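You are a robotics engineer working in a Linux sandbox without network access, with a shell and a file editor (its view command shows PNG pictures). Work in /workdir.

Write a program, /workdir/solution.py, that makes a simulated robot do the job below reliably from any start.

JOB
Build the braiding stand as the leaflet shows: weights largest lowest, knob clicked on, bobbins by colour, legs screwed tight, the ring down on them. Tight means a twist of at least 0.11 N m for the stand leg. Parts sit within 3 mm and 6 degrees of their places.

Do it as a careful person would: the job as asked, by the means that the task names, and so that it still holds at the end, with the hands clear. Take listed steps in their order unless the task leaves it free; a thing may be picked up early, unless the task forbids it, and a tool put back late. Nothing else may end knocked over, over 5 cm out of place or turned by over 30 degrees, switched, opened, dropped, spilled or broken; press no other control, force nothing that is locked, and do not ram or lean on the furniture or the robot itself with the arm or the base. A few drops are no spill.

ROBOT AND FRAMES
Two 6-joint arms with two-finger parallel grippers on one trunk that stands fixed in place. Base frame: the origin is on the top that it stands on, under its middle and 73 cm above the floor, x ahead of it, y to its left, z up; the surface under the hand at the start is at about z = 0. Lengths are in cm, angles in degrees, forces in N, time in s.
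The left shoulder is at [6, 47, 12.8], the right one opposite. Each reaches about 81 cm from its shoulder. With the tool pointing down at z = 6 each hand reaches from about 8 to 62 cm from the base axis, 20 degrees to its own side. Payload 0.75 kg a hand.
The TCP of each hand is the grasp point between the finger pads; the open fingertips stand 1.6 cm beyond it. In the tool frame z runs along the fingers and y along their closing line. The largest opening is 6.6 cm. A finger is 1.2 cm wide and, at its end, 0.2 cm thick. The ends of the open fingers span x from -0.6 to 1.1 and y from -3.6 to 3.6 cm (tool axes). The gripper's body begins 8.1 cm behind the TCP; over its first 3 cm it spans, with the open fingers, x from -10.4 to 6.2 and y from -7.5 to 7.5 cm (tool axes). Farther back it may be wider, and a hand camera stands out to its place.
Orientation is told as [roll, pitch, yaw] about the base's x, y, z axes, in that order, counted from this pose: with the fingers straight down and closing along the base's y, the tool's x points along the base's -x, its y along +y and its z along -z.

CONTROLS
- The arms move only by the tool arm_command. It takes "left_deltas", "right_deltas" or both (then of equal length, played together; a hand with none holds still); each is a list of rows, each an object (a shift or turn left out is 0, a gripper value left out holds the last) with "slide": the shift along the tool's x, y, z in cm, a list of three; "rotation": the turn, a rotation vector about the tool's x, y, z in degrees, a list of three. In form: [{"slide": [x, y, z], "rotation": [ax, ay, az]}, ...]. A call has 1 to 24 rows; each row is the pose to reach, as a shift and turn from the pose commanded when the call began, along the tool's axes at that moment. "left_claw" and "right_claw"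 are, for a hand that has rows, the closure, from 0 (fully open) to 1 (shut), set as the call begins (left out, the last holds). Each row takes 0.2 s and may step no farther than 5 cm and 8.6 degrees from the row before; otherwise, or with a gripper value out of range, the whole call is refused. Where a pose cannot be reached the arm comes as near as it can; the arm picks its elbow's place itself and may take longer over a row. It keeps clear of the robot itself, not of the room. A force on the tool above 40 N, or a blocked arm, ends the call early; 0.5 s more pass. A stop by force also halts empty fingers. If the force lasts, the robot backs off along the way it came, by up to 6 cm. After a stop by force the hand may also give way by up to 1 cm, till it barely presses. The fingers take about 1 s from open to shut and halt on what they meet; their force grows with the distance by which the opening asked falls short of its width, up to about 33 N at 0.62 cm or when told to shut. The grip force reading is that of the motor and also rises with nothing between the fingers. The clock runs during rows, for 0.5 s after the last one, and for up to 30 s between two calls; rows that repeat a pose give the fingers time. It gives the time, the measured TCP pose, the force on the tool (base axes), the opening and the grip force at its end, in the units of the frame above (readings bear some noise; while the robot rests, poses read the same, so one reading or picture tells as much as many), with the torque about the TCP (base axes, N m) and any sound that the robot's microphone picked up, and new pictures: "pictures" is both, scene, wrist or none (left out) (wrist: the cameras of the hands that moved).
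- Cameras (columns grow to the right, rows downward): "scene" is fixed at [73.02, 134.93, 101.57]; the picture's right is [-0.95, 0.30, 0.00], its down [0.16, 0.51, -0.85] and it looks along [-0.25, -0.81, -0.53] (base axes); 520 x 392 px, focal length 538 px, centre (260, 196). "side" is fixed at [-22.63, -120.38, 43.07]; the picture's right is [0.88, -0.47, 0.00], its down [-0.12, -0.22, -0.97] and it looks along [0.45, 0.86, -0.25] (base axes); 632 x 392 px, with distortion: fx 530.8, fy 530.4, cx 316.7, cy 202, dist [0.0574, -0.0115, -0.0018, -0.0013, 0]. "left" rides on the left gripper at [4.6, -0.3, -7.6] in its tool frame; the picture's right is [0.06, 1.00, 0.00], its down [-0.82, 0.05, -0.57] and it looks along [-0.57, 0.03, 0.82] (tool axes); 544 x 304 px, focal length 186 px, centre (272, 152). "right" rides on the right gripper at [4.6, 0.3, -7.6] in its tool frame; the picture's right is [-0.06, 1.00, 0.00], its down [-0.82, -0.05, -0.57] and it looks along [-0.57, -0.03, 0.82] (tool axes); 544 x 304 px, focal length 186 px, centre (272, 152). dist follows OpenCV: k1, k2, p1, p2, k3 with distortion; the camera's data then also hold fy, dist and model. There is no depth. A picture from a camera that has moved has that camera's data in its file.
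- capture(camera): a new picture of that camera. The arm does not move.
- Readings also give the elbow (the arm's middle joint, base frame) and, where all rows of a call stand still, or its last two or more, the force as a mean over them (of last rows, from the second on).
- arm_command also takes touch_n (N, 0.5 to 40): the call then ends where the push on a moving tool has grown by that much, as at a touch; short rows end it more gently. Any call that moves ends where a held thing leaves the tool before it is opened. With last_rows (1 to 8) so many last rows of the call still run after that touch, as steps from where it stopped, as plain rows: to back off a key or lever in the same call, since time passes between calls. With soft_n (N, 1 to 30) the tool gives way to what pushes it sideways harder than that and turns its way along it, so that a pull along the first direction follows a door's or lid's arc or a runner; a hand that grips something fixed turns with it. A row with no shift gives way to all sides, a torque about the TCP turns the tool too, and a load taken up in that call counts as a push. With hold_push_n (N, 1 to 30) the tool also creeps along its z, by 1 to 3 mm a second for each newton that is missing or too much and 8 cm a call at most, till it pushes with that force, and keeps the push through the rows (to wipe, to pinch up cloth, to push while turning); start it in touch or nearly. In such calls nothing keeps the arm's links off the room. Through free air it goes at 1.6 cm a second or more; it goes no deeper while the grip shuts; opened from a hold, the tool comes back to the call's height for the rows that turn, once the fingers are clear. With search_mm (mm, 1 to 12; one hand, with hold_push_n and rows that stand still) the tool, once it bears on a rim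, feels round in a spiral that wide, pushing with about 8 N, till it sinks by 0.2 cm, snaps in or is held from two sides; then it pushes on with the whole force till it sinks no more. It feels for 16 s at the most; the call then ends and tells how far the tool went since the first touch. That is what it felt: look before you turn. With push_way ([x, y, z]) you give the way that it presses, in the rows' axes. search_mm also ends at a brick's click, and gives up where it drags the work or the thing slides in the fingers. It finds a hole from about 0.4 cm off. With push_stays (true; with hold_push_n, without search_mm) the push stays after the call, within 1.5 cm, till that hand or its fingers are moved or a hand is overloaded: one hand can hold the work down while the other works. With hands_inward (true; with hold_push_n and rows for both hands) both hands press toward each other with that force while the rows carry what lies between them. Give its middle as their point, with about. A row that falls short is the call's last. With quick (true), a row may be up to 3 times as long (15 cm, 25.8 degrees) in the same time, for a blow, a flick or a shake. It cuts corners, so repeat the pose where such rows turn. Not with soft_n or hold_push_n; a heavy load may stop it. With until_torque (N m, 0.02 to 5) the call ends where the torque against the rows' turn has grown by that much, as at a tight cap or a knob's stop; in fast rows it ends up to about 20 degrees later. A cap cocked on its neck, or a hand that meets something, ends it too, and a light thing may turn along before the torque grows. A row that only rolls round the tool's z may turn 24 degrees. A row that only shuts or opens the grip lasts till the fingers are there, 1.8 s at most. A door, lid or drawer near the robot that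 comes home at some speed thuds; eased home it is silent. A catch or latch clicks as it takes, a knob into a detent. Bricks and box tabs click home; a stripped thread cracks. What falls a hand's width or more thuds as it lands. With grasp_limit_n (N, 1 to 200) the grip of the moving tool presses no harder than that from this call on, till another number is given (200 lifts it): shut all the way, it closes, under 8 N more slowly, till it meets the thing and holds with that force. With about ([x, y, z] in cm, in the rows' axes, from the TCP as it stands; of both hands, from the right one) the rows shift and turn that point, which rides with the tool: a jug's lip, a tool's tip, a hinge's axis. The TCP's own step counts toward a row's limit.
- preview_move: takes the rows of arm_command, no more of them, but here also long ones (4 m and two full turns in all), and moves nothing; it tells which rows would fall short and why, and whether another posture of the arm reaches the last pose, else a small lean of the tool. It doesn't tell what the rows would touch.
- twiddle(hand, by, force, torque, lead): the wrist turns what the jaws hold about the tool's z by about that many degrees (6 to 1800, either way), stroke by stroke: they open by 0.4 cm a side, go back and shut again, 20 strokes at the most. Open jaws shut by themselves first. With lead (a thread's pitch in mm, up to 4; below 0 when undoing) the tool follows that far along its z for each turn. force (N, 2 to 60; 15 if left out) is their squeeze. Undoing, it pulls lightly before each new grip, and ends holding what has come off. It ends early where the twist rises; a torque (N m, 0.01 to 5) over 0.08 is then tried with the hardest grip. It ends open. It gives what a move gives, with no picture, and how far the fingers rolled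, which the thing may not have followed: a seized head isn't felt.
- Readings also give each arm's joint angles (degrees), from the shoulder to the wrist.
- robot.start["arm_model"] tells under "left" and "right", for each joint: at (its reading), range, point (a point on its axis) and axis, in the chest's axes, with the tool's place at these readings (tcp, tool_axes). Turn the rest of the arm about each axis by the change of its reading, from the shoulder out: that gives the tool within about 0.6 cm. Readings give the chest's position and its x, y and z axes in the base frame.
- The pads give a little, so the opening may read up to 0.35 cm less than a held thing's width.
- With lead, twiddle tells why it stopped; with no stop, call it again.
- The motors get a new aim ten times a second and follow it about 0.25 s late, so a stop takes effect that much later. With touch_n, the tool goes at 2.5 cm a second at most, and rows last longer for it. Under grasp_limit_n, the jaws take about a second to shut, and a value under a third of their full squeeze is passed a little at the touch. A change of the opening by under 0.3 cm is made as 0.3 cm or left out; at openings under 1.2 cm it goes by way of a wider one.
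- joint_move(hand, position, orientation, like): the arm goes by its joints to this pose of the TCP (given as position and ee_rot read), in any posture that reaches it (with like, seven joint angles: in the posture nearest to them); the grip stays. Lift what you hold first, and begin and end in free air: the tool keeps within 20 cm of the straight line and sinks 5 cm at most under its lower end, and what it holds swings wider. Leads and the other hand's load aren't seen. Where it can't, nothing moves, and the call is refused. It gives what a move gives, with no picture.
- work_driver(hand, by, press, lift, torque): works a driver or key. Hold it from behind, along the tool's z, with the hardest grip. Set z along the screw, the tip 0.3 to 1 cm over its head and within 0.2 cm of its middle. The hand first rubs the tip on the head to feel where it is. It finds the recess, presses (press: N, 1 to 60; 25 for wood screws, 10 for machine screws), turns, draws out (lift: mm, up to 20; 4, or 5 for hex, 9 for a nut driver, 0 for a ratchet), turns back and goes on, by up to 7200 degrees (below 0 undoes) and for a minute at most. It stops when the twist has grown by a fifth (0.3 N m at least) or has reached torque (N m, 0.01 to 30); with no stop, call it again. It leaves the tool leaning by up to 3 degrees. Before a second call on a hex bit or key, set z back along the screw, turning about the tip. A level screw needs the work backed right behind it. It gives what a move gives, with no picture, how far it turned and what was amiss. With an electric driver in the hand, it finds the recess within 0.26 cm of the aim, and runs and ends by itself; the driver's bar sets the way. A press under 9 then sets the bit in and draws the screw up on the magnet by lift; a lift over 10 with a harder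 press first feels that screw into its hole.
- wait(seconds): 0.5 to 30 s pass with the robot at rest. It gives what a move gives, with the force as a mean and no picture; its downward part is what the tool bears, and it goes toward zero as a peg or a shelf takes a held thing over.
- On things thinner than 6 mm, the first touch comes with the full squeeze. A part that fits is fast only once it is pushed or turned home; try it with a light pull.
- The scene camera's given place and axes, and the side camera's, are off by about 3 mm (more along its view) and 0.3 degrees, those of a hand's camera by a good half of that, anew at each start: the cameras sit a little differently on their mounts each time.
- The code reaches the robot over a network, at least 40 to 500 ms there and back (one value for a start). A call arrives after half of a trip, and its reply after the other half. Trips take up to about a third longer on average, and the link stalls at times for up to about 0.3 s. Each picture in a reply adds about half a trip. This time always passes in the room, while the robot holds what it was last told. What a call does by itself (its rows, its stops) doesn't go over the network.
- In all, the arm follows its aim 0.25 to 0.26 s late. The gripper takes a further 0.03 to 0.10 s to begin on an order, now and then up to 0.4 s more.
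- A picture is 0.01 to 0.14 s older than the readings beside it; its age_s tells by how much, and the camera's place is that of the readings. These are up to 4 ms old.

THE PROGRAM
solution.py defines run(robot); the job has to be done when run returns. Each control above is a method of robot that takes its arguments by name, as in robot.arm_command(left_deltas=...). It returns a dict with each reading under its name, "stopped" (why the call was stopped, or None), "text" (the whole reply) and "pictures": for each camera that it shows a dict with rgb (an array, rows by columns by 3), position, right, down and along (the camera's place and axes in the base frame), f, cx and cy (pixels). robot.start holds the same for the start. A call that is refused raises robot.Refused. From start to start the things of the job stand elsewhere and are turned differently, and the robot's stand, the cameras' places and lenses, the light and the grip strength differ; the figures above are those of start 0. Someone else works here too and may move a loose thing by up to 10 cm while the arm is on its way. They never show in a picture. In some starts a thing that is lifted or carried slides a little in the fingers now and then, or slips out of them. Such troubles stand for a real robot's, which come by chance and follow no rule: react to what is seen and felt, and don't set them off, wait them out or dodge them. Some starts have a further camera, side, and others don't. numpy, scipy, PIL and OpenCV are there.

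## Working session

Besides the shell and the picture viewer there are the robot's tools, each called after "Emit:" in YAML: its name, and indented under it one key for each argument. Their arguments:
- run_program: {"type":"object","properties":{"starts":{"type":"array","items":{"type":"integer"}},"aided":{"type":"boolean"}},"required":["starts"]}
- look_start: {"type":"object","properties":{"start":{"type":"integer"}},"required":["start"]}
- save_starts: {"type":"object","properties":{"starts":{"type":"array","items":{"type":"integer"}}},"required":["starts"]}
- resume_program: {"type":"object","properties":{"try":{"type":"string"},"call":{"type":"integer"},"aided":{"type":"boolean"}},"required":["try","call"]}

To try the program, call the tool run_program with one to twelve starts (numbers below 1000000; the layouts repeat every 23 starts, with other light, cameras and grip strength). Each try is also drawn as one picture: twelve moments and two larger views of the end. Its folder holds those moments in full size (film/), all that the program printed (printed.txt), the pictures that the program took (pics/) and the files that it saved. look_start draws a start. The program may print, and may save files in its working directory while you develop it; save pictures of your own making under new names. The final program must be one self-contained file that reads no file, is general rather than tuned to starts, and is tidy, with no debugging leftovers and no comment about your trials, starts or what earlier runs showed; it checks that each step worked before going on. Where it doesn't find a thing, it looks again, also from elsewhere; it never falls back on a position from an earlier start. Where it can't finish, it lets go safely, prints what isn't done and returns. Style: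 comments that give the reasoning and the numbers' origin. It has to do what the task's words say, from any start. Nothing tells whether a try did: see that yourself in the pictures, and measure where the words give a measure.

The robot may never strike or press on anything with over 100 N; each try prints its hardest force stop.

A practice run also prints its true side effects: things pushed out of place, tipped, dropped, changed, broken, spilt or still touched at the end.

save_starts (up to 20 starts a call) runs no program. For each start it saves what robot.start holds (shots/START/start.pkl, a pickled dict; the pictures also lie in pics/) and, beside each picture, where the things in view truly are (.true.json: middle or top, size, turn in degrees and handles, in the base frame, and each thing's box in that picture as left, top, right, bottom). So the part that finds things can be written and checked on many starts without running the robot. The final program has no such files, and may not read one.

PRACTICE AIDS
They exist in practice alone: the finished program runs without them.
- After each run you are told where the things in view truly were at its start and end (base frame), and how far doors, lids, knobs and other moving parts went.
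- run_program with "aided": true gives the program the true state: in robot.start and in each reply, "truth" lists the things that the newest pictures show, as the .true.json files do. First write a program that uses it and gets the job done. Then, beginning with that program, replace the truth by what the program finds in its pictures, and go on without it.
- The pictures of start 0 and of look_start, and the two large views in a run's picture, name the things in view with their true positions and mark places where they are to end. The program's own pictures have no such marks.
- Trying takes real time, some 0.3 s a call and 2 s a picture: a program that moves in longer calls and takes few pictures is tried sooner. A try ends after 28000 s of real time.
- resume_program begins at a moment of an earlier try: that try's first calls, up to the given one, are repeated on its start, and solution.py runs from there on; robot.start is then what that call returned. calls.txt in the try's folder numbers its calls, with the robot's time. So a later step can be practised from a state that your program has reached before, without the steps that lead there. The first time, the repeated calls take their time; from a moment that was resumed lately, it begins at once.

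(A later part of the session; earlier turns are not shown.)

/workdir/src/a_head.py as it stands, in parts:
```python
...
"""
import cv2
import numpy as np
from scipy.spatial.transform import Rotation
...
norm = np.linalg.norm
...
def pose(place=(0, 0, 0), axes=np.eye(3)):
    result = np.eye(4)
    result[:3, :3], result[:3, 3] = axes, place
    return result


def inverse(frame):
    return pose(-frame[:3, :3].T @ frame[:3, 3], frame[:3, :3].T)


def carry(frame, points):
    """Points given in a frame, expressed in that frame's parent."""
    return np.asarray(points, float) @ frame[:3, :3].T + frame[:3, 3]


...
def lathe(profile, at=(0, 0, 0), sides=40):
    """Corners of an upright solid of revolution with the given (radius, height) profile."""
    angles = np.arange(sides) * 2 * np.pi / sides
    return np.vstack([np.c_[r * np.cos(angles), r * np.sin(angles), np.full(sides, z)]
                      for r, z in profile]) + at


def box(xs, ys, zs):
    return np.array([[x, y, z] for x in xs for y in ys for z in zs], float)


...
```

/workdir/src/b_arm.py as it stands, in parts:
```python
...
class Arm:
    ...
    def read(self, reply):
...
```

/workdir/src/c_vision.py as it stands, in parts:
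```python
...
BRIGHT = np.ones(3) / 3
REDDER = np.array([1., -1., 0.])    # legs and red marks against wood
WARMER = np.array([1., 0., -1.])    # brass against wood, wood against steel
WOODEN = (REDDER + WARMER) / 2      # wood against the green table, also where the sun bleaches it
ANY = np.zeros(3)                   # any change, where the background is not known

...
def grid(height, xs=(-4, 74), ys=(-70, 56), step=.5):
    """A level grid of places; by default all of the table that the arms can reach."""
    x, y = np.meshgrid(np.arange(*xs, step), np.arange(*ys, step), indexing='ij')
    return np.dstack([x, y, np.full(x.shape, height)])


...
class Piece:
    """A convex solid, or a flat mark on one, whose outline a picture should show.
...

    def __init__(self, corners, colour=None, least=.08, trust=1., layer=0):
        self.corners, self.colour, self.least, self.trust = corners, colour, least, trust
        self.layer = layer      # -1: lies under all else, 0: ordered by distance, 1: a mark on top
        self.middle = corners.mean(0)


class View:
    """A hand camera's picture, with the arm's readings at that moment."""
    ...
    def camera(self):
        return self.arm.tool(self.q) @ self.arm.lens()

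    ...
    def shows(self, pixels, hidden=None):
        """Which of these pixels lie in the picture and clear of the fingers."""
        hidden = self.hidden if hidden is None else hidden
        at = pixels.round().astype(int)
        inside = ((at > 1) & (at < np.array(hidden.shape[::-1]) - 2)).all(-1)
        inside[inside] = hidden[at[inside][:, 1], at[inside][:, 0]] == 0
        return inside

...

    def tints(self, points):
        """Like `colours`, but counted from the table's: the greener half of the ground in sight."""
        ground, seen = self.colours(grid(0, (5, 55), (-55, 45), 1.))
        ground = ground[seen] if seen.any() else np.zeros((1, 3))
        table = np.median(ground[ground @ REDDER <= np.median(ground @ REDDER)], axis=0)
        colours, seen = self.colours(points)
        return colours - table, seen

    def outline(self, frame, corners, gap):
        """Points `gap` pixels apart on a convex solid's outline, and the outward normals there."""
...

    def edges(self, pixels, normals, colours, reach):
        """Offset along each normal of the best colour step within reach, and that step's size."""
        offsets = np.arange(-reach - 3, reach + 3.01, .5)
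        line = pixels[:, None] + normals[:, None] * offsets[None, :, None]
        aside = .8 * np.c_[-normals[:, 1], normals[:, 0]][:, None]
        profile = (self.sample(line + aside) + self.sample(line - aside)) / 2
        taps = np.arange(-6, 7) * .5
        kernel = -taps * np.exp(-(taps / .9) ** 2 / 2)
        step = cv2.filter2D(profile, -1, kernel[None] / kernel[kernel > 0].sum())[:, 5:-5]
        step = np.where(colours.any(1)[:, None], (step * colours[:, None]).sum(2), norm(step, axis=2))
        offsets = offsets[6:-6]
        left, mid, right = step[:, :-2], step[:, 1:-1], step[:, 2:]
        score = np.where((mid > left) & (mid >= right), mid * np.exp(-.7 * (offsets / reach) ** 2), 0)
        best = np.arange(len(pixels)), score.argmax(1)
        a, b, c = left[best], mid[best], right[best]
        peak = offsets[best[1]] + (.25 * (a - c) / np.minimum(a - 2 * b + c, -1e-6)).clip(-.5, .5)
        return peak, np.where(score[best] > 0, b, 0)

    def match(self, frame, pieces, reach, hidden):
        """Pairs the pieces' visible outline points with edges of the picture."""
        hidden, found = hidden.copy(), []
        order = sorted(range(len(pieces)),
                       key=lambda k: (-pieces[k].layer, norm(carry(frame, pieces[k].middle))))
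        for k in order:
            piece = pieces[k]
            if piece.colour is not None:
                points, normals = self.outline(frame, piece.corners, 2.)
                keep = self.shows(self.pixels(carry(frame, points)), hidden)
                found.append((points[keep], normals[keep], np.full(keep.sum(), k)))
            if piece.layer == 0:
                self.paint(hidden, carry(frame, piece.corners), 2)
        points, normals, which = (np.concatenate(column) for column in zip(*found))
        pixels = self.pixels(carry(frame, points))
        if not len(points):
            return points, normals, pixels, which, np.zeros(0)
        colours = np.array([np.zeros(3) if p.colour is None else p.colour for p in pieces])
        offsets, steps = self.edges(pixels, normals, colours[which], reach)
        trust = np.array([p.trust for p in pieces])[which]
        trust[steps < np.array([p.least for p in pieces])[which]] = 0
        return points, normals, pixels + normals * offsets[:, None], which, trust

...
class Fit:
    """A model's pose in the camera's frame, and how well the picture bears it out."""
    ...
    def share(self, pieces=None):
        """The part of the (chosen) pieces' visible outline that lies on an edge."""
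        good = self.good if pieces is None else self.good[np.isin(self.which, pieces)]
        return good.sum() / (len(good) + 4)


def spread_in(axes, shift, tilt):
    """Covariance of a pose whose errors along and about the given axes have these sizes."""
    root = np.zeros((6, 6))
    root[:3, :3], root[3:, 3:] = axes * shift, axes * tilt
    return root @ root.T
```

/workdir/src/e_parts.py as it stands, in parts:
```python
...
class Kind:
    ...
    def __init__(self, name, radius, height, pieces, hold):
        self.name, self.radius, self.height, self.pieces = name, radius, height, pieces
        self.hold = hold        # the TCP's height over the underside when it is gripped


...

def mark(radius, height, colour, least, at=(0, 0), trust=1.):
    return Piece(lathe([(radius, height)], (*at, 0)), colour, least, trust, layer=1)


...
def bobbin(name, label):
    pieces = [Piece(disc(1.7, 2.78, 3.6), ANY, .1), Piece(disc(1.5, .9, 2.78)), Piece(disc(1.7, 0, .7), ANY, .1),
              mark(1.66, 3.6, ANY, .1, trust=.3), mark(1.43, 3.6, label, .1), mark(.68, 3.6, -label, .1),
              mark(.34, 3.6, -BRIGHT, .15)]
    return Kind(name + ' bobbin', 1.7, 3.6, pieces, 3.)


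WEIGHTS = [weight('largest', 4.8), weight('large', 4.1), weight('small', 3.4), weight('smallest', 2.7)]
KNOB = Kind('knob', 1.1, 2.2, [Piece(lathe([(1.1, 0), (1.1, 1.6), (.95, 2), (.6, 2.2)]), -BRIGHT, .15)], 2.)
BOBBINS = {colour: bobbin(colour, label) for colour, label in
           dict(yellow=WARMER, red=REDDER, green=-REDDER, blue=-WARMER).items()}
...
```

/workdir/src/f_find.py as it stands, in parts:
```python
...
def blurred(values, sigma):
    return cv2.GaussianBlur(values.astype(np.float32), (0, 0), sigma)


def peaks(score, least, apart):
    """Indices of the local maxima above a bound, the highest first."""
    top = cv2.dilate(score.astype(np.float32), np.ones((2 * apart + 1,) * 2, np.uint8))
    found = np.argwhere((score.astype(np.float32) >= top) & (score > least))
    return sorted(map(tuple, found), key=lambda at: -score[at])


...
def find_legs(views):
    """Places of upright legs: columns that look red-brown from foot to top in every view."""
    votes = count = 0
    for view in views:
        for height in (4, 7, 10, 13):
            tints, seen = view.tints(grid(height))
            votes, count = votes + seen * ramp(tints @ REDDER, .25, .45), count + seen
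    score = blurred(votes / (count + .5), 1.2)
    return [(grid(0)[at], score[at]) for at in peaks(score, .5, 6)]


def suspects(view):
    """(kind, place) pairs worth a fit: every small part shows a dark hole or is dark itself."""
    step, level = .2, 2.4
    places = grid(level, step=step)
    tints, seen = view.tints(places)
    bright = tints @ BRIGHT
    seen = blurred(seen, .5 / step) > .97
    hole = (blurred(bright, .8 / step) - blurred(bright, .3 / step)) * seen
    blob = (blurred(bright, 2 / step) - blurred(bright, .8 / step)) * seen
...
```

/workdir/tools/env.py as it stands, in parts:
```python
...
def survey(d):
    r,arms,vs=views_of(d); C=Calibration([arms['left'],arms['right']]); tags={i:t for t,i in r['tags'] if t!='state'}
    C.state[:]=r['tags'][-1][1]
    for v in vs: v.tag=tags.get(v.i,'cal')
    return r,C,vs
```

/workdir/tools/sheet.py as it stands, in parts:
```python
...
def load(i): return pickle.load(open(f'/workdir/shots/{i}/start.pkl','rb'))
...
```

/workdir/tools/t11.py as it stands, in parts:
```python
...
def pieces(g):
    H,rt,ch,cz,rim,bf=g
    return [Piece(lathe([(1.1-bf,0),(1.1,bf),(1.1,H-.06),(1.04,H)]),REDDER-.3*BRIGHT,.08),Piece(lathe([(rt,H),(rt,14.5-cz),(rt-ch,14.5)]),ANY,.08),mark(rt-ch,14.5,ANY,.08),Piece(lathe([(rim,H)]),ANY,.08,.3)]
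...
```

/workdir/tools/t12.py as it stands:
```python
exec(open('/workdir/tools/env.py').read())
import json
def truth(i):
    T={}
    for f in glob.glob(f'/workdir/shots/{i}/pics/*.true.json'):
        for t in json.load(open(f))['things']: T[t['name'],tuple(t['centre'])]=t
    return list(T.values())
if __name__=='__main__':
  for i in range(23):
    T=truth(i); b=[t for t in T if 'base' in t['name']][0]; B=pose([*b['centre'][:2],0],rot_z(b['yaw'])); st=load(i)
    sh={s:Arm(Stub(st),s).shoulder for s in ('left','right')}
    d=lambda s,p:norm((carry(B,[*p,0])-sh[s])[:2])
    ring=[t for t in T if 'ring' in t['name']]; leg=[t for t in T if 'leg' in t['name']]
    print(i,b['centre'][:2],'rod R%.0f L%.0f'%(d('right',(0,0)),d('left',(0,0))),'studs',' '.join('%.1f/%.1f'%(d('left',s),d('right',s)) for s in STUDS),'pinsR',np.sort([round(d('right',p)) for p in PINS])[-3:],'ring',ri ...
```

View /workdir/view/a.png

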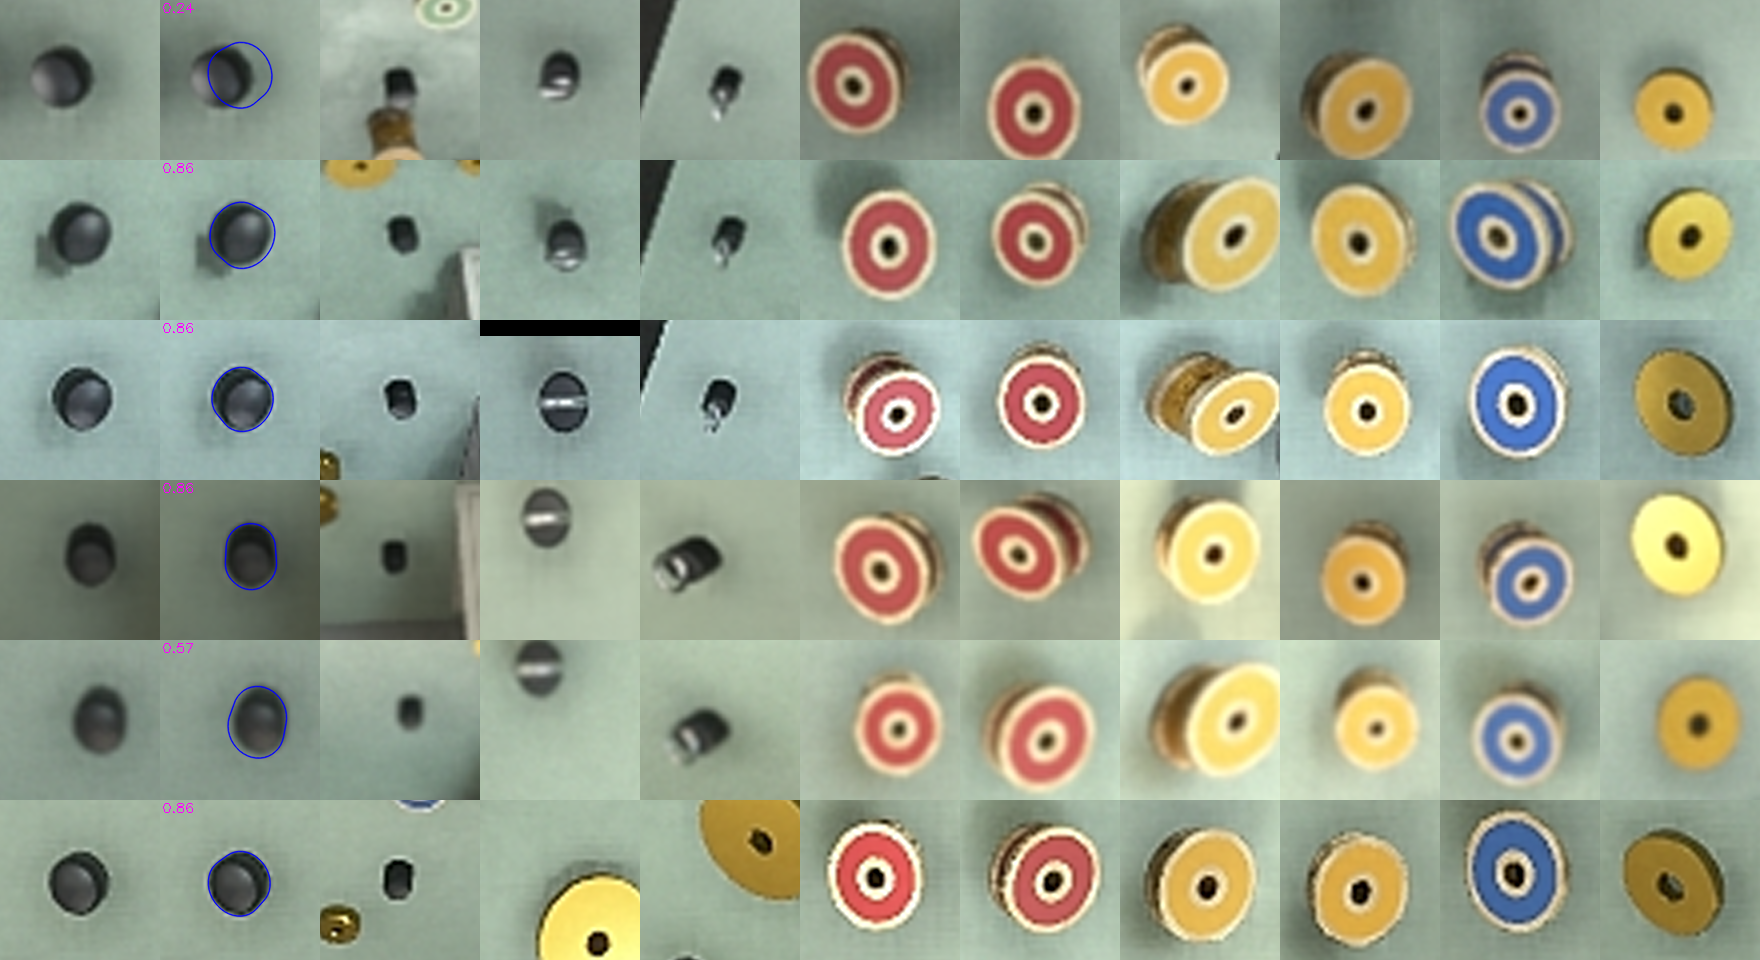

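```bash
cd /workdir && python3 - <<'E'
s=open('src/c_vision.py').read()
s=s.replace("ANY = np.zeros(3) ","GREYER = np.array([.5, -1., .5])    # paper and dark plastic against the green table\nANY = np.zeros(3) ")
s=s.replace('''    def tints(self, points):
        """Like `colours`, but counted from the table's: the greener half of the ground in sight."""
        ground, seen = self.colours(grid(0, (5, 55), (-55, 45), 1.))
        ground = ground[seen] if seen.any() else np.zeros((1, 3))
        table = np.median(ground[ground @ REDDER <= np.median(ground @ REDDER)], axis=0)
        colours, seen = self.colours(points)
        return colours - table, seen
''','''    @cached_property
    def table(self):
        """The table's log colour: that of the greener half of the ground in sight."""
        ground, seen = self.colours(grid(0, (5, 55), (-55, 45), 1.))
        ground = ground[seen] if seen.any() else np.zeros((1, 3))
        return np.median(ground[ground @ REDDER <= np.median(ground @ REDDER)], axis=0)

    def tints(self, points):
        """Like `colours`, but counted from the table's colour."""
        colours, seen = self.colours(points)
        return colours - self.table, seen

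    @cached_property
    def bare(self):
        """A mask of the pixels that show bare table."""
        tints = cv2.GaussianBlur(self.log, (0, 0), 1) - self.table
        return (tints @ GREYER < .06) & (abs(tints @ WARMER) < .13)
''')
open('src/c_vision.py','w').write(s)
s=open('src/a_head.py').read().replace("import cv2\n","from functools import cached_property\n\nimport cv2\n"); open('src/a_head.py','w').write(s)
s=open('src/e_parts.py').read()
s=s.replace("-BRIGHT, .15)], 2.)","2 * GREYER - BRIGHT, .15)], 2.)")
s=''.join(l for l in s.splitlines(True) if not l.startswith('SPACER'))
s=s.replace("        self.hold = hold ","        self.plain = [piece for piece in pieces if not piece.fine]      # what shows from afar\n        self.hold = hold ")
s=s.replace('''def mark(radius, height, colour, least, at=(0, 0), trust=1.):
    return Piece(lathe([(radius, height)], (*at, 0)), colour, least, trust, layer=1)''','''def mark(radius, height, colour, least, at=(0, 0), trust=1., fine=False):
    return Piece(lathe([(radius, height)], (*at, 0)), colour, least, trust, 1, fine)''')
s=s.replace("mark(1.66, 3.6, ANY, .1, trust=.3), mark(1.43, 3.6, label, .1), mark(.68, 3.6, -label, .1),\n              mark(.34","mark(1.66, 3.6, ANY, .1, trust=.3), mark(1.43, 3.6, label, .1, fine=True),\n              mark(.68, 3.6, -label, .1, fine=True), mark(.34")
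open('src/e_parts.py','w').write(s)
s=open('src/c_vision.py').read()
s=s.replace("trust=1., layer=0):","trust=1., layer=0, fine=False):").replace("        self.middle = corners.mean(0)","        self.fine = fine        # too close to another edge to be told from it at a distance\n        self.middle = corners.mean(0)")
open('src/c_vision.py','w').write(s)
s=open('src/f_find.py').read()
s=s[:s.index('def suspects')].replace("peaks(score, .5, 6)]","peaks(score, .6, 6)]")+'''def stands_free(view, kind, place):
    """The share of bare table on a line 0.6 cm outside the part's outline."""
    back = inverse(view.camera) @ pose(place)
    points, _ = view.outline(back, lathe([(kind.radius + .6, 0), (kind.radius + .6, kind.height)]), 2)
    pixels = view.pixels(carry(back, points))
    columns, rows = pixels[view.shows(pixels)].round().astype(int).T
    return view.bare[rows, columns].sum() / (len(rows) + 1)


def holed_kinds(view, top):
    """The kinds that the colours around a dark hole allow."""
    inner, outer = (view.tints(lathe([(radius, 0)], top, 16)[None])[0][0] for radius in (.55, 1.05))
    label = np.median(outer, axis=0)
    red, warm = label @ REDDER, label @ WARMER
    if warm < -.25:
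        return [BOBBINS['blue']]
    if red < -.05 and warm < .35:
        return [BOBBINS['green']]
    if red > max(.3, .7 * warm):
        return [BOBBINS['red']]
    if warm > .2 and np.median(inner[:, 2]) > label[2] + .1:      # a pale collar inside the label
        return [BOBBINS['yellow']]
    return WEIGHTS if warm > .2 or label @ BRIGHT > .15 else []   # brass may glare white


def suspects(view):
    """(kind, place) pairs worth a fit: every small part shows a dark hole or is dark itself."""
    step, level = .2, 2.4
    eye = view.camera[:3, 3]
    places = grid(level, step=step)
    tints, seen = view.tints(places)
    seen = (blurred(seen, .5 / step) > .97) & (norm(places - eye, axis=2) < 52)
    bright, plastic = tints @ BRIGHT, tints @ KNOB.pieces[0].colour
    holes = blurred(bright, .8 / step) - blurred(bright, .3 / step)
    blobs = blurred(plastic, .8 / step) - blurred(plastic, 2 / step)
    found = [(at, kind, kind.height) for at in peaks(holes * seen, .06, 6)
             for kind in holed_kinds(view, places[at])]
    found += [(at, KNOB, KNOB.height / 2) for at in peaks(blobs * seen, .1, 6) if abs(tints[at] @ WARMER) < .3]
    for at, kind, height in found:
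        yield kind, (eye + (places[at] - eye) * (height - eye[2]) / (level - eye[2])) * [1, 1, 0]


def rate(view, kind, place):
    """How well a view bears out a part standing about there (0 to 1), and its fitted place."""
    back = inverse(view.camera)
    spread = spread_in(back[:3, :3], (.4, .4, .15), (.2, .2, .01))
    fit = view.fit(kind.plain, back @ pose(place), spread, (3, 2, 2))
    place = (view.camera @ fit.frame)[:3, 3]
    return fit.share() * min(1, stands_free(view, kind, place) / .6), place


def find_parts(views):
    """The small parts that stand on the table, as (worth, kind, place), the surest first."""
    guesses = []
    for view in views:
        for kind, place in suspects(view):
            if stands_free(view, kind, place) > .35:
                worth, place = rate(view, kind, place)
                same = [g for g in guesses if g[0] is kind and norm(g[1][0] - place) < 1]
                if worth > .5 and not same:
                    guesses.append(same := (kind, [], []))
                    same = [same]
                if worth > .5:
                    same[0][1].append(place)
                    same[0][2].append((worth, norm(view.camera[:3, 3] - place) ** -3))
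    rated = []
    for kind, places, votes in guesses:
        # Near views have the greater say; a part that only one view shows is a little less sure.
        worths, says = np.array(votes).T
        rated.append((worths @ says / says.sum() - .15 / len(votes), kind, says @ places / says.sum()))
    found = []
    for worth, kind, place in sorted(rated, key=lambda item: -item[0]):
        if all(norm(place - near) > kind.radius + other.radius - .3 for _, other, near in found):
            found.append((worth, kind, place))
    return found


'''
open('src/f_find.py','w').write(s)
E
cat > tools/t16.py <<'E'
exec(open('/workdir/tools/t12.py').read().split("if __name__")[0])
for s in (3,5,10,14,16,18,19,21):
    r,C,vs=survey('runs/020_start%d'%s); T=truth(s)
    for tag in (('right',),('right2',),('right','right2')):
        t0=time.time(); F=find_parts([v for v in vs if v.tag in tag]); S=[t for t in T if t['size'][0]<5 and 'leg' not in t['name']]; o=[]; used=set(); W=[]; N=[]
        for w,k,p in F:
            j=min(range(len(S)),key=lambda j:norm(p[:2]-S[j]['centre'][:2])); d=norm(p[:2]-S[j]['centre'][:2])
            ok=d<1.5 and abs(S[j]['size'][0]-2*k.radius)<.1 and abs(S[j]['size'][2]-k.height)<.1
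            if ok: used.add(j); W.append(w); N.append(k.name[0] if 'bob' in k.name else '')
            else: o.append('[%s %.0f,%.0f %.2f %s]'%(k.name[:8],p[0],p[1],w,S[j]['name'][:9] if d<3 else ''))
        print(s,len(tag),'%.0fs'%(time.time()-t0),'min %.2f'%min(W),''.join(sorted(N)),' '.join(o[:4]),len(o),[(S[j]['name'][:9],S[j]['centre'][:2]) for j in range(len(S)) if j not in used])
E
python3 tools/t16.py
```

```text
3 1 2s min 0.38 ggryy [yellow b 24,-47 0.68 small cou] [smallest 11,-28 0.47 braiding ] [knob 20,-17 0.45 braiding ] 3 [('small cou', [24.0, -47.4]), ('braiding ', [11.2, -28.7]), ('braiding ', [36.7, -44.1]), ('braiding ', [20.9, -17.0])]
3 1 1s min 0.37 bbggry [largest  53,-12 0.51 ] [smallest 23,-66 0.50 ] [large we 65,-12 0.49 ] [smallest 23,-60 0.45 ] 7 [('braiding ', [11.2, -28.7]), ('braiding ', [12.3, -17.8])]
3 2 3s min 0.52 bggryy [largest  53,-12 0.51 ] [smallest 23,-66 0.50 ] [large we 65,-12 0.49 ] [smallest 11,-28 0.47 braiding ] 8 [('braiding ', [11.2, -28.7]), ('braiding ', [20.9, -17.0])]
5 1 2s min 0.48 bggrryy [smallest 42,-26 0.48 braiding ] [smallest 25,-50 0.37 ] 2 [('braiding ', [41.5, -25.0])]
5 1 1s min 0.47 bggryy [smallest 39,-9 0.45 braiding ] [smallest 25,-50 0.36 ] 2 [('braiding ', [39.4, -7.4]), ('braiding ', [19.3, -9.9])]
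5 2 3s min 0.58 bbggrryy [smallest 25,-50 0.44 ] 1 []
10 1 2s min 0.42 bbggryy [smallest 24,-44 0.41 ] [smallest 23,-50 0.37 ] [largest  16,17 0.36 ] 3 [('braiding ', [18.5, -32.8])]
10 1 2s min 0.45 bggryy [smallest 24,-43 0.54 ] [smallest 24,-56 0.46 ] [smallest 24,-49 0.45 ] [smallest 36,-61 0.35 ] 4 [('braiding ', [18.5, -32.8]), ('braiding ', [46.1, -38.7])]
10 2 3s min 0.53 bbggryy [smallest 24,-44 0.55 ] [smallest 24,-50 0.47 ] [smallest 24,-56 0.46 ] [largest  16,17 0.36 ] 5 [('braiding ', [18.5, -32.8])]
14 1 2s min 0.42 bbggrryy [smallest 24,-44 0.43 ] [smallest 44,-1 0.42 ] [yellow b 58,-24 0.40 large cou] [largest  67,-4 0.38 ] 6 [('large cou', [60.2, -24.2])]
14 1 1s min 0.48 bbgrryy [smallest 24,-43 0.62 ] [smallest 22,-7 0.54 braiding ] [smallest 24,-50 0.50 ] [smallest 46,-50 0.38 ] 5 [('braiding ', [22.1, -6.4])]
14 2 3s min 0.56 bbggrryy [smallest 24,-44 0.60 ] [smallest 24,-50 0.50 ] [smallest 44,-1 0.42 ] [smallest 46,-50 0.38 ] 8 []
16 1 2s min 0.46 byy [small we 21,-17 0.52 ] [small we 56,8 0.38 ] [largest  68,-2 0.37 ] [smallest 62,15 0.36 ] 4 [('braiding ', [31.9, -24.5]), ('braiding ', [27.0, -42.4]), ('braiding ', [3.8, -17.0]), ('braiding ', [19.4, -32.8]), ('braiding ', [32.3, -18.2])]
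16 1 2s min 0.37 bgry [small we 34,-35 0.63 braiding ] [largest  53,-12 0.52 ] 2 [('braiding ', [27.0, -42.4]), ('braiding ', [32.4, -34.4]), ('braiding ', [35.4, -46.7]), ('braiding ', [19.4, -32.8])]
16 2 4s min 0.51 bbgry [small we 34,-35 0.63 braiding ] [largest  53,-12 0.52 ] [small we 21,-17 0.52 ] [small we 56,8 0.38 ] 6 [('braiding ', [27.0, -42.4]), ('braiding ', [32.4, -34.4]), ('braiding ', [19.4, -32.8])]
18 1 2s min 0.49 bbgryy [smallest 45,-9 0.58 braiding ] [largest  74,-13 0.54 ] [smallest 26,-18 0.53 ] [small we 56,8 0.44 ] 6 [('braiding ', [19.0, -41.2]), ('braiding ', [45.6, -8.1])]
18 1 2s min 0.43 bbggyy [smallest 41,-19 0.56 braiding ] [largest  53,-12 0.50 ] [smallest 23,-66 0.44 ] [smallest 23,-60 0.37 ] 5 [('braiding ', [42.2, -18.9]), ('braiding ', [19.0, -41.2])]
18 2 4s min 0.54 bbgryy [smallest 45,-9 0.58 braiding ] [largest  74,-13 0.54 ] [smallest 26,-18 0.53 ] [largest  53,-12 0.50 ] 10 [('braiding ', [19.0, -41.2]), ('braiding ', [45.6, -8.1])]
19 1 2s min 0.46 bgy [small we 21,-22 0.60 braiding ] [largest  67,-11 0.39 ] [knob 13,-27 0.37 braiding ] [small we 62,16 0.35 ] 4 [('braiding ', [38.8, -25.6]), ('braiding ', [23.2, -37.8]), ('braiding ', [21.7, -24.3]), ('braiding ', [12.3, -26.1]), ('braiding ', [30.8, -35.4]), ('weight kn', [56.4, -30.9])]
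19 1 2s min 0.36 byy [smallest 63,-14 0.45 ] [smallest 30,-20 0.44 braiding ] [smallest 54,10 0.43 ] [smallest 38,-25 0.42 braiding ] 9 [('braiding ', [38.8, -25.6]), ('braiding ', [23.2, -37.8]), ('braiding ', [37.1, -35.2]), ('braiding ', [30.8, -35.4]), ('braiding ', [30.9, -20.0]), ('weight kn', [56.4, -30.9])]
19 2 4s min 0.46 bbgyy [smallest 63,-14 0.45 ] [smallest 54,10 0.43 ] [smallest 38,-25 0.42 braiding ] [large we 65,-11 0.42 ] 9 [('braiding ', [38.8, -25.6]), ('braiding ', [23.2, -37.8]), ('braiding ', [30.8, -35.4]), ('weight kn', [56.4, -30.9])]
21 1 2s min 0.52 bbggrryy [largest  62,13 0.51 ] [small we 69,-17 0.45 ] [small we 57,8 0.38 ] [yellow b 39,-47 0.37 large cou] 5 [('largest c', [28.1, -45.6]), ('large cou', [39.4, -46.4])]
21 1 2s min 0.55 bbgrryy [smallest 24,-66 0.49 ] [smallest 48,-63 0.49 ] [smallest 24,-60 0.46 ] [smallest 24,-54 0.42 ] 9 [('largest c', [28.1, -45.6]), ('braiding ', [7.4, -29.7])]
21 2 4s min 0.57 bbggrryy [largest  62,13 0.51 ] [smallest 24,-66 0.49 ] [smallest 48,-63 0.49 ] [smallest 24,-60 0.46 ] 13 [('largest c', [28.1, -45.6])]
```

```bash
cd /workdir && cat > tools/t18.py <<'E'
exec(open('/workdir/tools/t12.py').read().split("if __name__")[0])
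import collections,pickle
D=collections.defaultdict(list); crops=[]
for s in (3,5,10,14,16,18,19,21):
    r,C,vs=survey('runs/020_start%d'%s); T=truth(s)
    names=['red','red','yellow','yellow','blue','blue','green','green']
    import re
    allb=[t for t in json.load(open(f'shots/{s}/pics/000_scene.true.json'))['things'] if 'bobbin' in t['name']]
    items=([(BOBBINS[n],t) for n,t in zip(names,allb)] if len(allb)==8 else [])+[(w,t) for t in T for w in WEIGHTS if 'counter' in t['name'] and abs(t['size'][0]-2*w.radius)<.1]+[(KNOB,t) for t in T if 'knob' in t['name']]
    for v in vs:
        if v.tag not in('right','right2'): continue
        for k,t in items:
            p=np.r_[t['centre'][:2],0]
            if norm(v.camera[:3,3]-p)>48 or not v.colours(lathe([(k.radius+.5,k.height)],p,8)[None])[1].all(): continue
            w,q=max((rate(v,k,p+[dx,dy,0]) for dx in(-.7,0,.7) for dy in(-.7,0,.7)),key=lambda x:x[0])
            top=q+[0,0,k.height]
            c,i,o=(v.tints(lathe([(rr,0)],top,16)[None])[0][0] for rr in (.1,.55,1.05)); l=np.median(o,0)
            D[k.name if 'weight' not in k.name else 'weight'].append([s,w,stands_free(v,k,q),l@REDDER,l@WARMER,l@BRIGHT,np.median(i[:,2])-l[2],(i.mean(0)-c.mean(0))@BRIGHT,(l-c.mean(0))@BRIGHT])
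print('worth free red warm bright collar hole(i) hole(o)')
for k,d in D.items():
    d=np.array(d); print(k,len(d)); 
    for q in (2,10,50,90,98): print('  ',q,np.percentile(d[:,1:],q,axis=0))
E
python3 tools/t18.py
```

```text
worth free red warm bright collar hole(i) hole(o)
yellow bobbin 65
   2 [ 0.52  0.91  0.15  0.49 -0.2  -0.2  -0.18 -0.01]
   10 [ 0.58  0.95  0.21  0.54 -0.15 -0.02  0.05  0.13]
   50 [ 0.68  0.98  0.3   0.86 -0.05  0.16  0.75  0.87]
   90 [0.8  0.98 0.34 1.03 0.07 0.54 1.89 1.68]
   98 [0.84 0.99 0.35 1.07 0.2  0.6  2.17 1.97]
blue bobbin 59
   2 [ 0.52  0.78 -0.26 -0.73 -0.46 -0.05 -0.46 -0.2 ]
   10 [ 0.61  0.95 -0.22 -0.66 -0.41 -0.03 -0.18 -0.14]
   50 [ 0.69  0.98 -0.14 -0.49 -0.32  0.02  0.26  0.11]
   90 [ 0.76  0.98  0.02 -0.23 -0.    0.13  1.27  0.98]
   98 [ 0.79  0.99  0.06 -0.1   0.12  0.26  1.33  1.23]
green bobbin 68
   2 [ 0.58  0.82 -0.27  0.04 -0.51 -0.1  -0.29 -0.21]
   10 [ 0.63  0.97 -0.25  0.06 -0.4  -0.06 -0.13 -0.11]
   50 [ 0.69  0.98 -0.16  0.14 -0.25  0.11  0.48  0.26]
   90 [ 0.8   0.98 -0.01  0.21 -0.07  0.4   1.52  1.09]
   98 [ 0.82  0.98  0.03  0.23 -0.02  0.48  1.86  1.42]
weight 108
   2 [ 0.7   0.96  0.07  0.12 -0.91 -0.27  0.53  0.65]
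   10 [ 0.87  0.97  0.09  0.44 -0.56 -0.2   0.81  0.88]
   50 [ 0.92  0.98  0.27  0.95 -0.19 -0.06  1.27  1.36]
   90 [0.95 0.98 0.31 1.07 0.23 0.08 1.76 1.87]
   98 [0.96 0.99 0.32 1.11 0.33 0.21 2.02 2.16]
red bobbin 67
   2 [ 0.52  0.81  0.31  0.37 -0.55 -0.2  -0.35 -0.29]
   10 [ 0.58  0.92  0.4   0.44 -0.47 -0.09 -0.23 -0.19]
   50 [ 0.68  0.98  0.7   0.7  -0.34  0.11  0.12 -0.  ]
   90 [ 0.75  0.98  0.89  0.87 -0.11  0.63  1.03  0.78]
   98 [ 0.82  0.98  0.93  0.92 -0.    0.69  1.45  1.21]
knob 36
   2 [ 0.44  0.91 -0.03 -0.05 -0.67 -0.63 -0.15 -0.05]
   10 [ 0.52  0.96 -0.01 -0.03 -0.6  -0.58 -0.11  0.07]
   50 [ 0.74  0.97  0.   -0.   -0.36 -0.39 -0.    0.43]
   90 [ 0.86  0.98  0.02  0.03 -0.2  -0.13  0.12  0.58]
   98 [ 0.87  0.98  0.04  0.07 -0.06  0.09  0.18  0.7 ]
```

```bash
cd /workdir && python3 - <<'E'
s=open('src/f_find.py').read()
s=s[:s.index('def holed_kinds')]+'''def ringed_kinds(view, middle):
    """The kinds that the colour on a circle of 1.05 cm allows: there lie both label and brass."""
    tints = view.tints(lathe([(1.05, 0)], middle, 16)[None])[0][0]
    red, warm = tints @ REDDER, tints @ WARMER
    reddish = red > np.maximum(.3, .65 * warm)
    brassy = (warm > .25) | (tints @ BRIGHT > .15) & (red > .03)       # brass may glare white
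    for kinds, agree in (([BOBBINS['blue']], warm < -.15), ([BOBBINS['green']], (red < -.04) & (warm > -.05)),
                         ([BOBBINS['red']], reddish), (WEIGHTS + [BOBBINS['yellow']], brassy)):
        if agree.mean() > .8:
            return kinds
    return []


def suspects(view):
    """(kind, place) pairs worth a fit: a small part has a hole in a coloured ring, or is dark."""
    step, level = .2, 2.4
    eye = view.camera[:3, 3]
    places = grid(level, step=step)
    tints, seen = view.tints(places)
    seen = (blurred(seen, .5 / step) > .97) & (norm(places - eye, axis=2) < 52)
    radius = norm(grid(0, (-1.4, 1.5), (-1.4, 1.5), step), axis=2)
    ring, core = (radius > .8) & (radius < 1.3), radius < .45
    contrast = cv2.filter2D(tints, -1, ring / ring.sum() - core / core.sum())
    holes = np.hypot(contrast @ REDDER, contrast @ WARMER) + .3 * np.maximum(contrast @ BRIGHT, 0)
    plastic = tints @ KNOB.pieces[0].colour
    blobs = blurred(plastic, .8 / step) - blurred(plastic, 2 / step)
    found = [(at, kind, kind.height) for at in peaks(holes * seen, .08, 2)
             for kind in ringed_kinds(view, places[at])]
    found += [(at, KNOB, KNOB.height / 2) for at in peaks(blobs * seen, .08, 6) if abs(tints[at] @ WARMER) < .2]
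    for at, kind, height in found:
        place = (eye + (places[at] - eye) * (height - eye[2]) / (level - eye[2])) * [1, 1, 0]
        if stands_free(view, kind, place) > .5:
            yield kind, place


def fit_standing(view, kind, place, pieces, step):
    """The best of nine fits of an upright part that start `step` apart around a place."""
    back = inverse(view.camera)
    spread = spread_in(back[:3, :3], (.7, .7, .15), (.2, .2, .01))
    reach = step * view.focal / norm(carry(back, place))
    return max((view.fit(pieces, back @ pose(place), spread, (max(reach, 2), 2, 2), start=back @ pose(place + aside))
                for aside in box((0, -step, step), (0, -step, step), (0,))), key=Fit.share)


def sightings(view):
    """(worth, kind, place) of what may be small parts in a view from afar; they may overlap."""
    back = inverse(view.camera)
    spread = spread_in(back[:3, :3], (.3, .3, .15), (.2, .2, .01))
    for kind, place in suspects(view):
        fit = (fit_standing(view, kind, place, kind.plain, .4) if kind is KNOB
               else view.fit(kind.plain, back @ pose(place), spread, (2, 2)))
        # From afar a bobbin's rings blur into each other, and even a true one shares only 0.7.
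        worth = min(.9, fit.share() + .2) if kind in BOBBINS.values() else fit.share()
        if worth > .55:
            yield worth * stands_free(view, kind, place), kind, (view.camera @ fit.frame)[:3, 3]


def find_parts(views):
    """Merges the views' sightings; a part is the surer the more of the views in reach show it."""
    groups = []
    for worth, kind, place in sorted((s for view in views for s in sightings(view)), key=lambda s: -s[0]):
        group = next((g for g in groups if g[0] is kind and norm((g[1] - place)[:2]) < .8), None)
        if group:
            group[2].append(worth)
        else:
            groups.append((kind, place, [worth]))
    found = []
    for kind, place, worths in groups:
        rim = lathe([(kind.radius + .3, kind.height)], place, 8)[None]
        chances = sum(view.colours(rim)[1].all() and norm(view.camera[:3, 3] - place) < 46 for view in views)
        found.append((np.mean(worths[:2]) * min(1, len(worths) / (chances + .5)) ** .25, kind, place))
    return sorted(found, key=lambda item: -item[0])


'''
open('src/f_find.py','w').write(s)
s=open('tools/t16.py').read()
s=s.replace("; S=[t for","; G=F; F=[]\n        for f in G:\n            if all(norm(f[2]-g[2])>f[1].radius+g[1].radius-.3 for g in F): F.append(f)\n        S=[t for").replace("(('right',),('right2',),('right','right2'))","(('right',),('right','right2'))")
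open('tools/t16.py','w').write(s)
E
python3 tools/t16.py
```

```text
3 1 3s min 0.60 bbggrryy [yellow b 22,22 0.36 ] [yellow b 21,18 0.35 ] [yellow b 40,-12 0.29 ] [yellow b 35,-14 0.21 ] 4 []
3 2 5s min 0.70 bbggrryy [yellow b 38,-12 0.37 ] [yellow b 22,22 0.36 ] [yellow b 21,18 0.35 ] [yellow b 26,-33 0.34 ] 9 []
5 1 2s min 0.60 bbggrryy [yellow b 41,3 0.64 ] [yellow b 14,-32 0.56 small cou] [yellow b 46,-21 0.31 ] [yellow b 30,-4 0.28 ] 6 [('small cou', [11.1, -30.9]), ('smallest ', [62.9, -17.0])]
5 2 4s min 0.65 bbggrryy [yellow b 41,3 0.60 ] [yellow b 30,-17 0.34 braiding ] [yellow b 34,23 0.27 ] [yellow b 30,-4 0.26 ] 6 []
10 1 2s min 0.60 bbggrryy [yellow b 24,-11 0.49 ] [yellow b 18,15 0.42 ] [yellow b 44,-1 0.30 ] 3 []
10 2 4s min 0.71 bbggrryy [yellow b 17,3 0.65 ] [yellow b 24,-11 0.43 ] [yellow b 18,15 0.42 ] [yellow b 35,-29 0.27 ] 5 []
14 1 2s min 0.57 bbggrryy [yellow b 43,-12 0.87 small cou] [yellow b 25,-15 0.45 ] [yellow b 42,-0 0.34 ] [yellow b 34,-3 0.26 ] 6 [('small cou', [44.0, -10.4])]
14 2 5s min 0.65 bbggrryy [yellow b 43,-13 0.53 small cou] [yellow b 42,-0 0.32 ] [yellow b 21,8 0.30 ] [yellow b 30,-15 0.26 ] 8 []
16 1 2s min 0.65 bbggrryy [yellow b 66,-3 0.41 ] [yellow b 54,7 0.38 ] [yellow b 20,19 0.32 ] [yellow b 54,11 0.29 ] 4 []
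16 2 4s min 0.64 bbggrryy [yellow b 40,-20 0.49 ] [yellow b 54,8 0.44 ] [yellow b 66,-3 0.37 ] [yellow b 53,12 0.33 ] 5 []
18 1 3s min 0.69 bbggrryy [yellow b 45,-11 0.55 ] [yellow b 65,-3 0.41 ] [yellow b 66,-7 0.39 ] [yellow b 53,7 0.36 ] 8 []
18 2 6s min 0.73 bbggrryy [yellow b 50,-33 0.58 ] [yellow b 45,-11 0.52 ] [yellow b 66,-7 0.39 ] [yellow b 65,-3 0.37 ] 13 []
19 1 2s min 0.62 bbggrryy [yellow b 53,8 0.36 ] [yellow b 67,-3 0.30 ] [yellow b 47,-11 0.26 ] 3 [('smallest ', [40.1, -44.6]), ('weight kn', [56.4, -30.9])]
19 2 5s min 0.45 bbggrryy [smallest 54,10 0.37 ] [knob 9,-62 0.37 ] [yellow b 52,12 0.36 ] [yellow b 67,-3 0.30 ] 6 [('smallest ', [40.1, -44.6])]
21 1 3s min 0.70 bbggrryy [largest  69,-4 0.55 ] [yellow b 21,15 0.43 ] [yellow b 44,-24 0.43 ] [large we 62,14 0.42 ] 16 []
21 2 6s min 0.77 bbggrryy [largest  69,-4 0.55 ] [knob 9,-63 0.47 ] [yellow b 54,7 0.45 ] [yellow b 65,-14 0.43 ] 20 []
```

```bash
cd /workdir && cat > tools/t19.py <<'E'
exec(open('/workdir/tools/t12.py').read().split("if __name__")[0])
r,C,vs=survey('runs/020_start19'); ims=[]
for k,p in ((WEIGHTS[3],np.array([40.1,-44.6,0])),(KNOB,np.array([56.4,-30.9,0]))):
  for v in vs:
    if v.tag in('right','right2') and v.colours(lathe([(1.5,1.2)],p,8)[None])[1].all():
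        f=fit_standing(v,k,p,k.plain,.6); q=(v.camera@f.frame)[:3,3]
        print(k.name,'%.0f'%norm(v.camera[:3,3]-p),'%.2f'%f.share(),q,'%.2f'%stands_free(v,k,q),[(a.name[:9],'%.2f'%w,x) for w,a,x in sightings(v) if norm(x-q)<1.5 and a is k],sum(1 for a,x in suspects(v) if norm(x-q)<1.5 and a is k))
E
python3 tools/t19.py
```

```text
smallest weight 36 0.86 [ 40.16 -44.29  -0.05] 0.97 [] 0
smallest weight 40 0.69 [ 40.3  -43.85  -0.06] 0.97 [] 0
smallest weight 54 0.46 [ 39.73 -43.68  -0.05] 0.96 [] 1
knob 42 0.47 [ 56.46 -30.31  -0.02] 0.98 [] 1
knob 43 0.46 [ 56.04 -30.42  -0.02] 0.97 [] 1
knob 34 0.57 [ 56.65 -30.27  -0.02] 0.97 [('knob', '0.62', array([ 56.68, -30.13,  -0.02]))] 1
knob 37 0.56 [ 56.63 -30.29  -0.01] 0.97 [('knob', '0.54', array([ 56.62, -30.28,  -0.  ]))] 1
knob 42 0.43 [ 56.48 -30.38  -0.01] 0.97 [] 1
knob 49 0.43 [ 56.38 -30.37  -0.01] 0.96 [] 1
knob 56 0.37 [ 56.19 -30.42  -0.02] 0.96 [] 0
knob 64 0.33 [ 56.02 -30.35  -0.03] 0.95 [] 0
```

```bash
cd /workdir && sed -i 's/2 \* GREYER - BRIGHT, .15)/2 * GREYER - BRIGHT, .08)/' src/e_parts.py && cat >> tools/t19.py <<'E'
        if k is not KNOB:
            t=v.tints(lathe([(1.05,0)],q+[0,0,1.2],8)[None])[0][0]; print(t@REDDER,t@WARMER,t@BRIGHT)
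E
python3 tools/t19.py
```

```text
smallest weight 36 0.86 [ 40.16 -44.29  -0.05] 0.97 [] 0
[0.29 0.28 0.27 0.26 0.25 0.26 0.26 0.28] [0.9  0.89 0.84 0.81 0.82 0.89 0.87 0.87] [-0.33 -0.28 -0.28 -0.29 -0.35 -0.4  -0.35 -0.31]
smallest weight 40 0.69 [ 40.3  -43.85  -0.06] 0.97 [] 0
[0.21 0.25 0.29 0.29 0.31 0.3  0.26 0.23] [0.6  0.73 0.99 1.01 1.01 0.98 0.75 0.62] [-0.43 -0.47 -0.51 -0.51 -0.55 -0.58 -0.49 -0.43]
smallest weight 54 0.46 [ 39.73 -43.68  -0.05] 0.96 [] 1
[0.1  0.14 0.21 0.27 0.26 0.2  0.13 0.11] [0.24 0.32 0.56 0.87 0.89 0.55 0.31 0.25] [-0.2  -0.23 -0.28 -0.41 -0.54 -0.42 -0.31 -0.24]
knob 42 0.47 [ 56.46 -30.31  -0.02] 0.98 [] 1
knob 43 0.46 [ 56.04 -30.42  -0.02] 0.97 [] 1
knob 34 0.57 [ 56.65 -30.27  -0.02] 0.97 [('knob', '0.62', array([ 56.68, -30.13,  -0.02]))] 1
knob 37 0.56 [ 56.63 -30.29  -0.01] 0.97 [('knob', '0.54', array([ 56.62, -30.28,  -0.  ]))] 1
knob 42 0.43 [ 56.48 -30.38  -0.01] 0.97 [] 1
knob 49 0.43 [ 56.38 -30.37  -0.01] 0.96 [] 1
knob 56 0.37 [ 56.19 -30.42  -0.02] 0.96 [] 0
knob 64 0.33 [ 56.02 -30.35  -0.03] 0.95 [] 0
```

```bash
cd /workdir && python3 - <<'E'
s=open('src/f_find.py').read()
s=s.replace('''    holes = np.hypot(contrast @ REDDER, contrast @ WARMER) + .3 * np.maximum(contrast @ BRIGHT, 0)
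''','''    holes = (peaks(np.hypot(contrast @ REDDER, contrast @ WARMER) * seen, .06, 2)
             + peaks(contrast @ BRIGHT * seen, .12, 2))
''').replace('''for at in peaks(holes * seen, .08, 2)
             for kind in''','''for at in set(holes) for kind in''')
open('src/f_find.py','w').write(s)
E
cat > tools/t20.py <<'E'
exec(open('/workdir/tools/t12.py').read().split("if __name__")[0])
import collections,inspect
src=open('src/c_vision.py').read(); a=src.index('    def edges('); b=src.index('    def match('); import textwrap
base=textwrap.dedent(src[a:b]); E={}
for g in (0,1,2.2):
    t=base if g==0 else base.replace("    taps =","    profile = np.exp(profile*%f); profile /= profile.mean(1, keepdims=True)*%f\n    taps ="%(g,g))
    ns=dict(globals()); exec(t,ns); E[g]=ns['edges']
for s in (3,5,10,14,16,18,19,21):
    r,C,vs=survey('runs/020_start%d'%s); T=truth(s); out=''
    items=[(w,t) for t in T for w in WEIGHTS if 'counter' in t['name'] and abs(t['size'][0]-2*w.radius)<.1]+[(KNOB,t) for t in T if 'knob' in t['name']]
    for g in E:
      View.edges=E[g]; D=collections.defaultdict(list)
      for v in vs:
        if v.tag not in('right','right2'): continue
        for k,t in items:
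            p=np.r_[t['centre'][:2],0]; d=norm(v.camera[:3,3]-p)
            if d>45 or not v.colours(lathe([(k.radius+.5,k.height)],p,8)[None])[1].all(): continue
            f=fit_standing(v,k,p,k.plain,.6)
            for j in (0,2)[:len(k.pieces)]:
                pts,n,tg,wh,tr=v.match(f.frame,[k.pieces[j]],2,v.hidden); m=((tg-v.pixels(carry(f.frame,pts)))*n).sum(1)[tr>0]
                if len(m)>3: D[k.name[-4:],j].append(np.mean(m))
      out+=' | '+' '.join('%+.2f'%np.mean(D[k]) for k in (('ight',0),('ight',2),('knob',0)))
    print(s,out)
E
python3 tools/t20.py
```

```text
3  | -0.12 -0.33 -0.25 | -0.10 -0.14 -0.13 | -0.09 +0.00 -0.01
5  | -0.30 -0.74 -0.57 | -0.13 -0.50 -0.33 | +0.04 -0.27 -0.15
10  | -0.21 -0.59 -0.67 | -0.08 -0.34 -0.41 | +0.04 -0.11 -0.16
14  | -0.08 -0.32 -0.31 | -0.00 -0.17 -0.17 | +0.07 -0.05 -0.04
16  | -0.23 -0.90 -0.78 | -0.13 -0.58 -0.47 | -0.10 -0.26 -0.15
18  | -0.20 -0.73 -0.64 | -0.20 -0.42 -0.38 | -0.12 -0.14 -0.13
19  | -0.36 -0.91 -0.93 | -0.22 -0.64 -0.63 | -0.06 -0.36 -0.26
21  | -0.15 -0.25 -0.33 | -0.04 -0.15 -0.19 | +0.07 -0.02 -0.06
```

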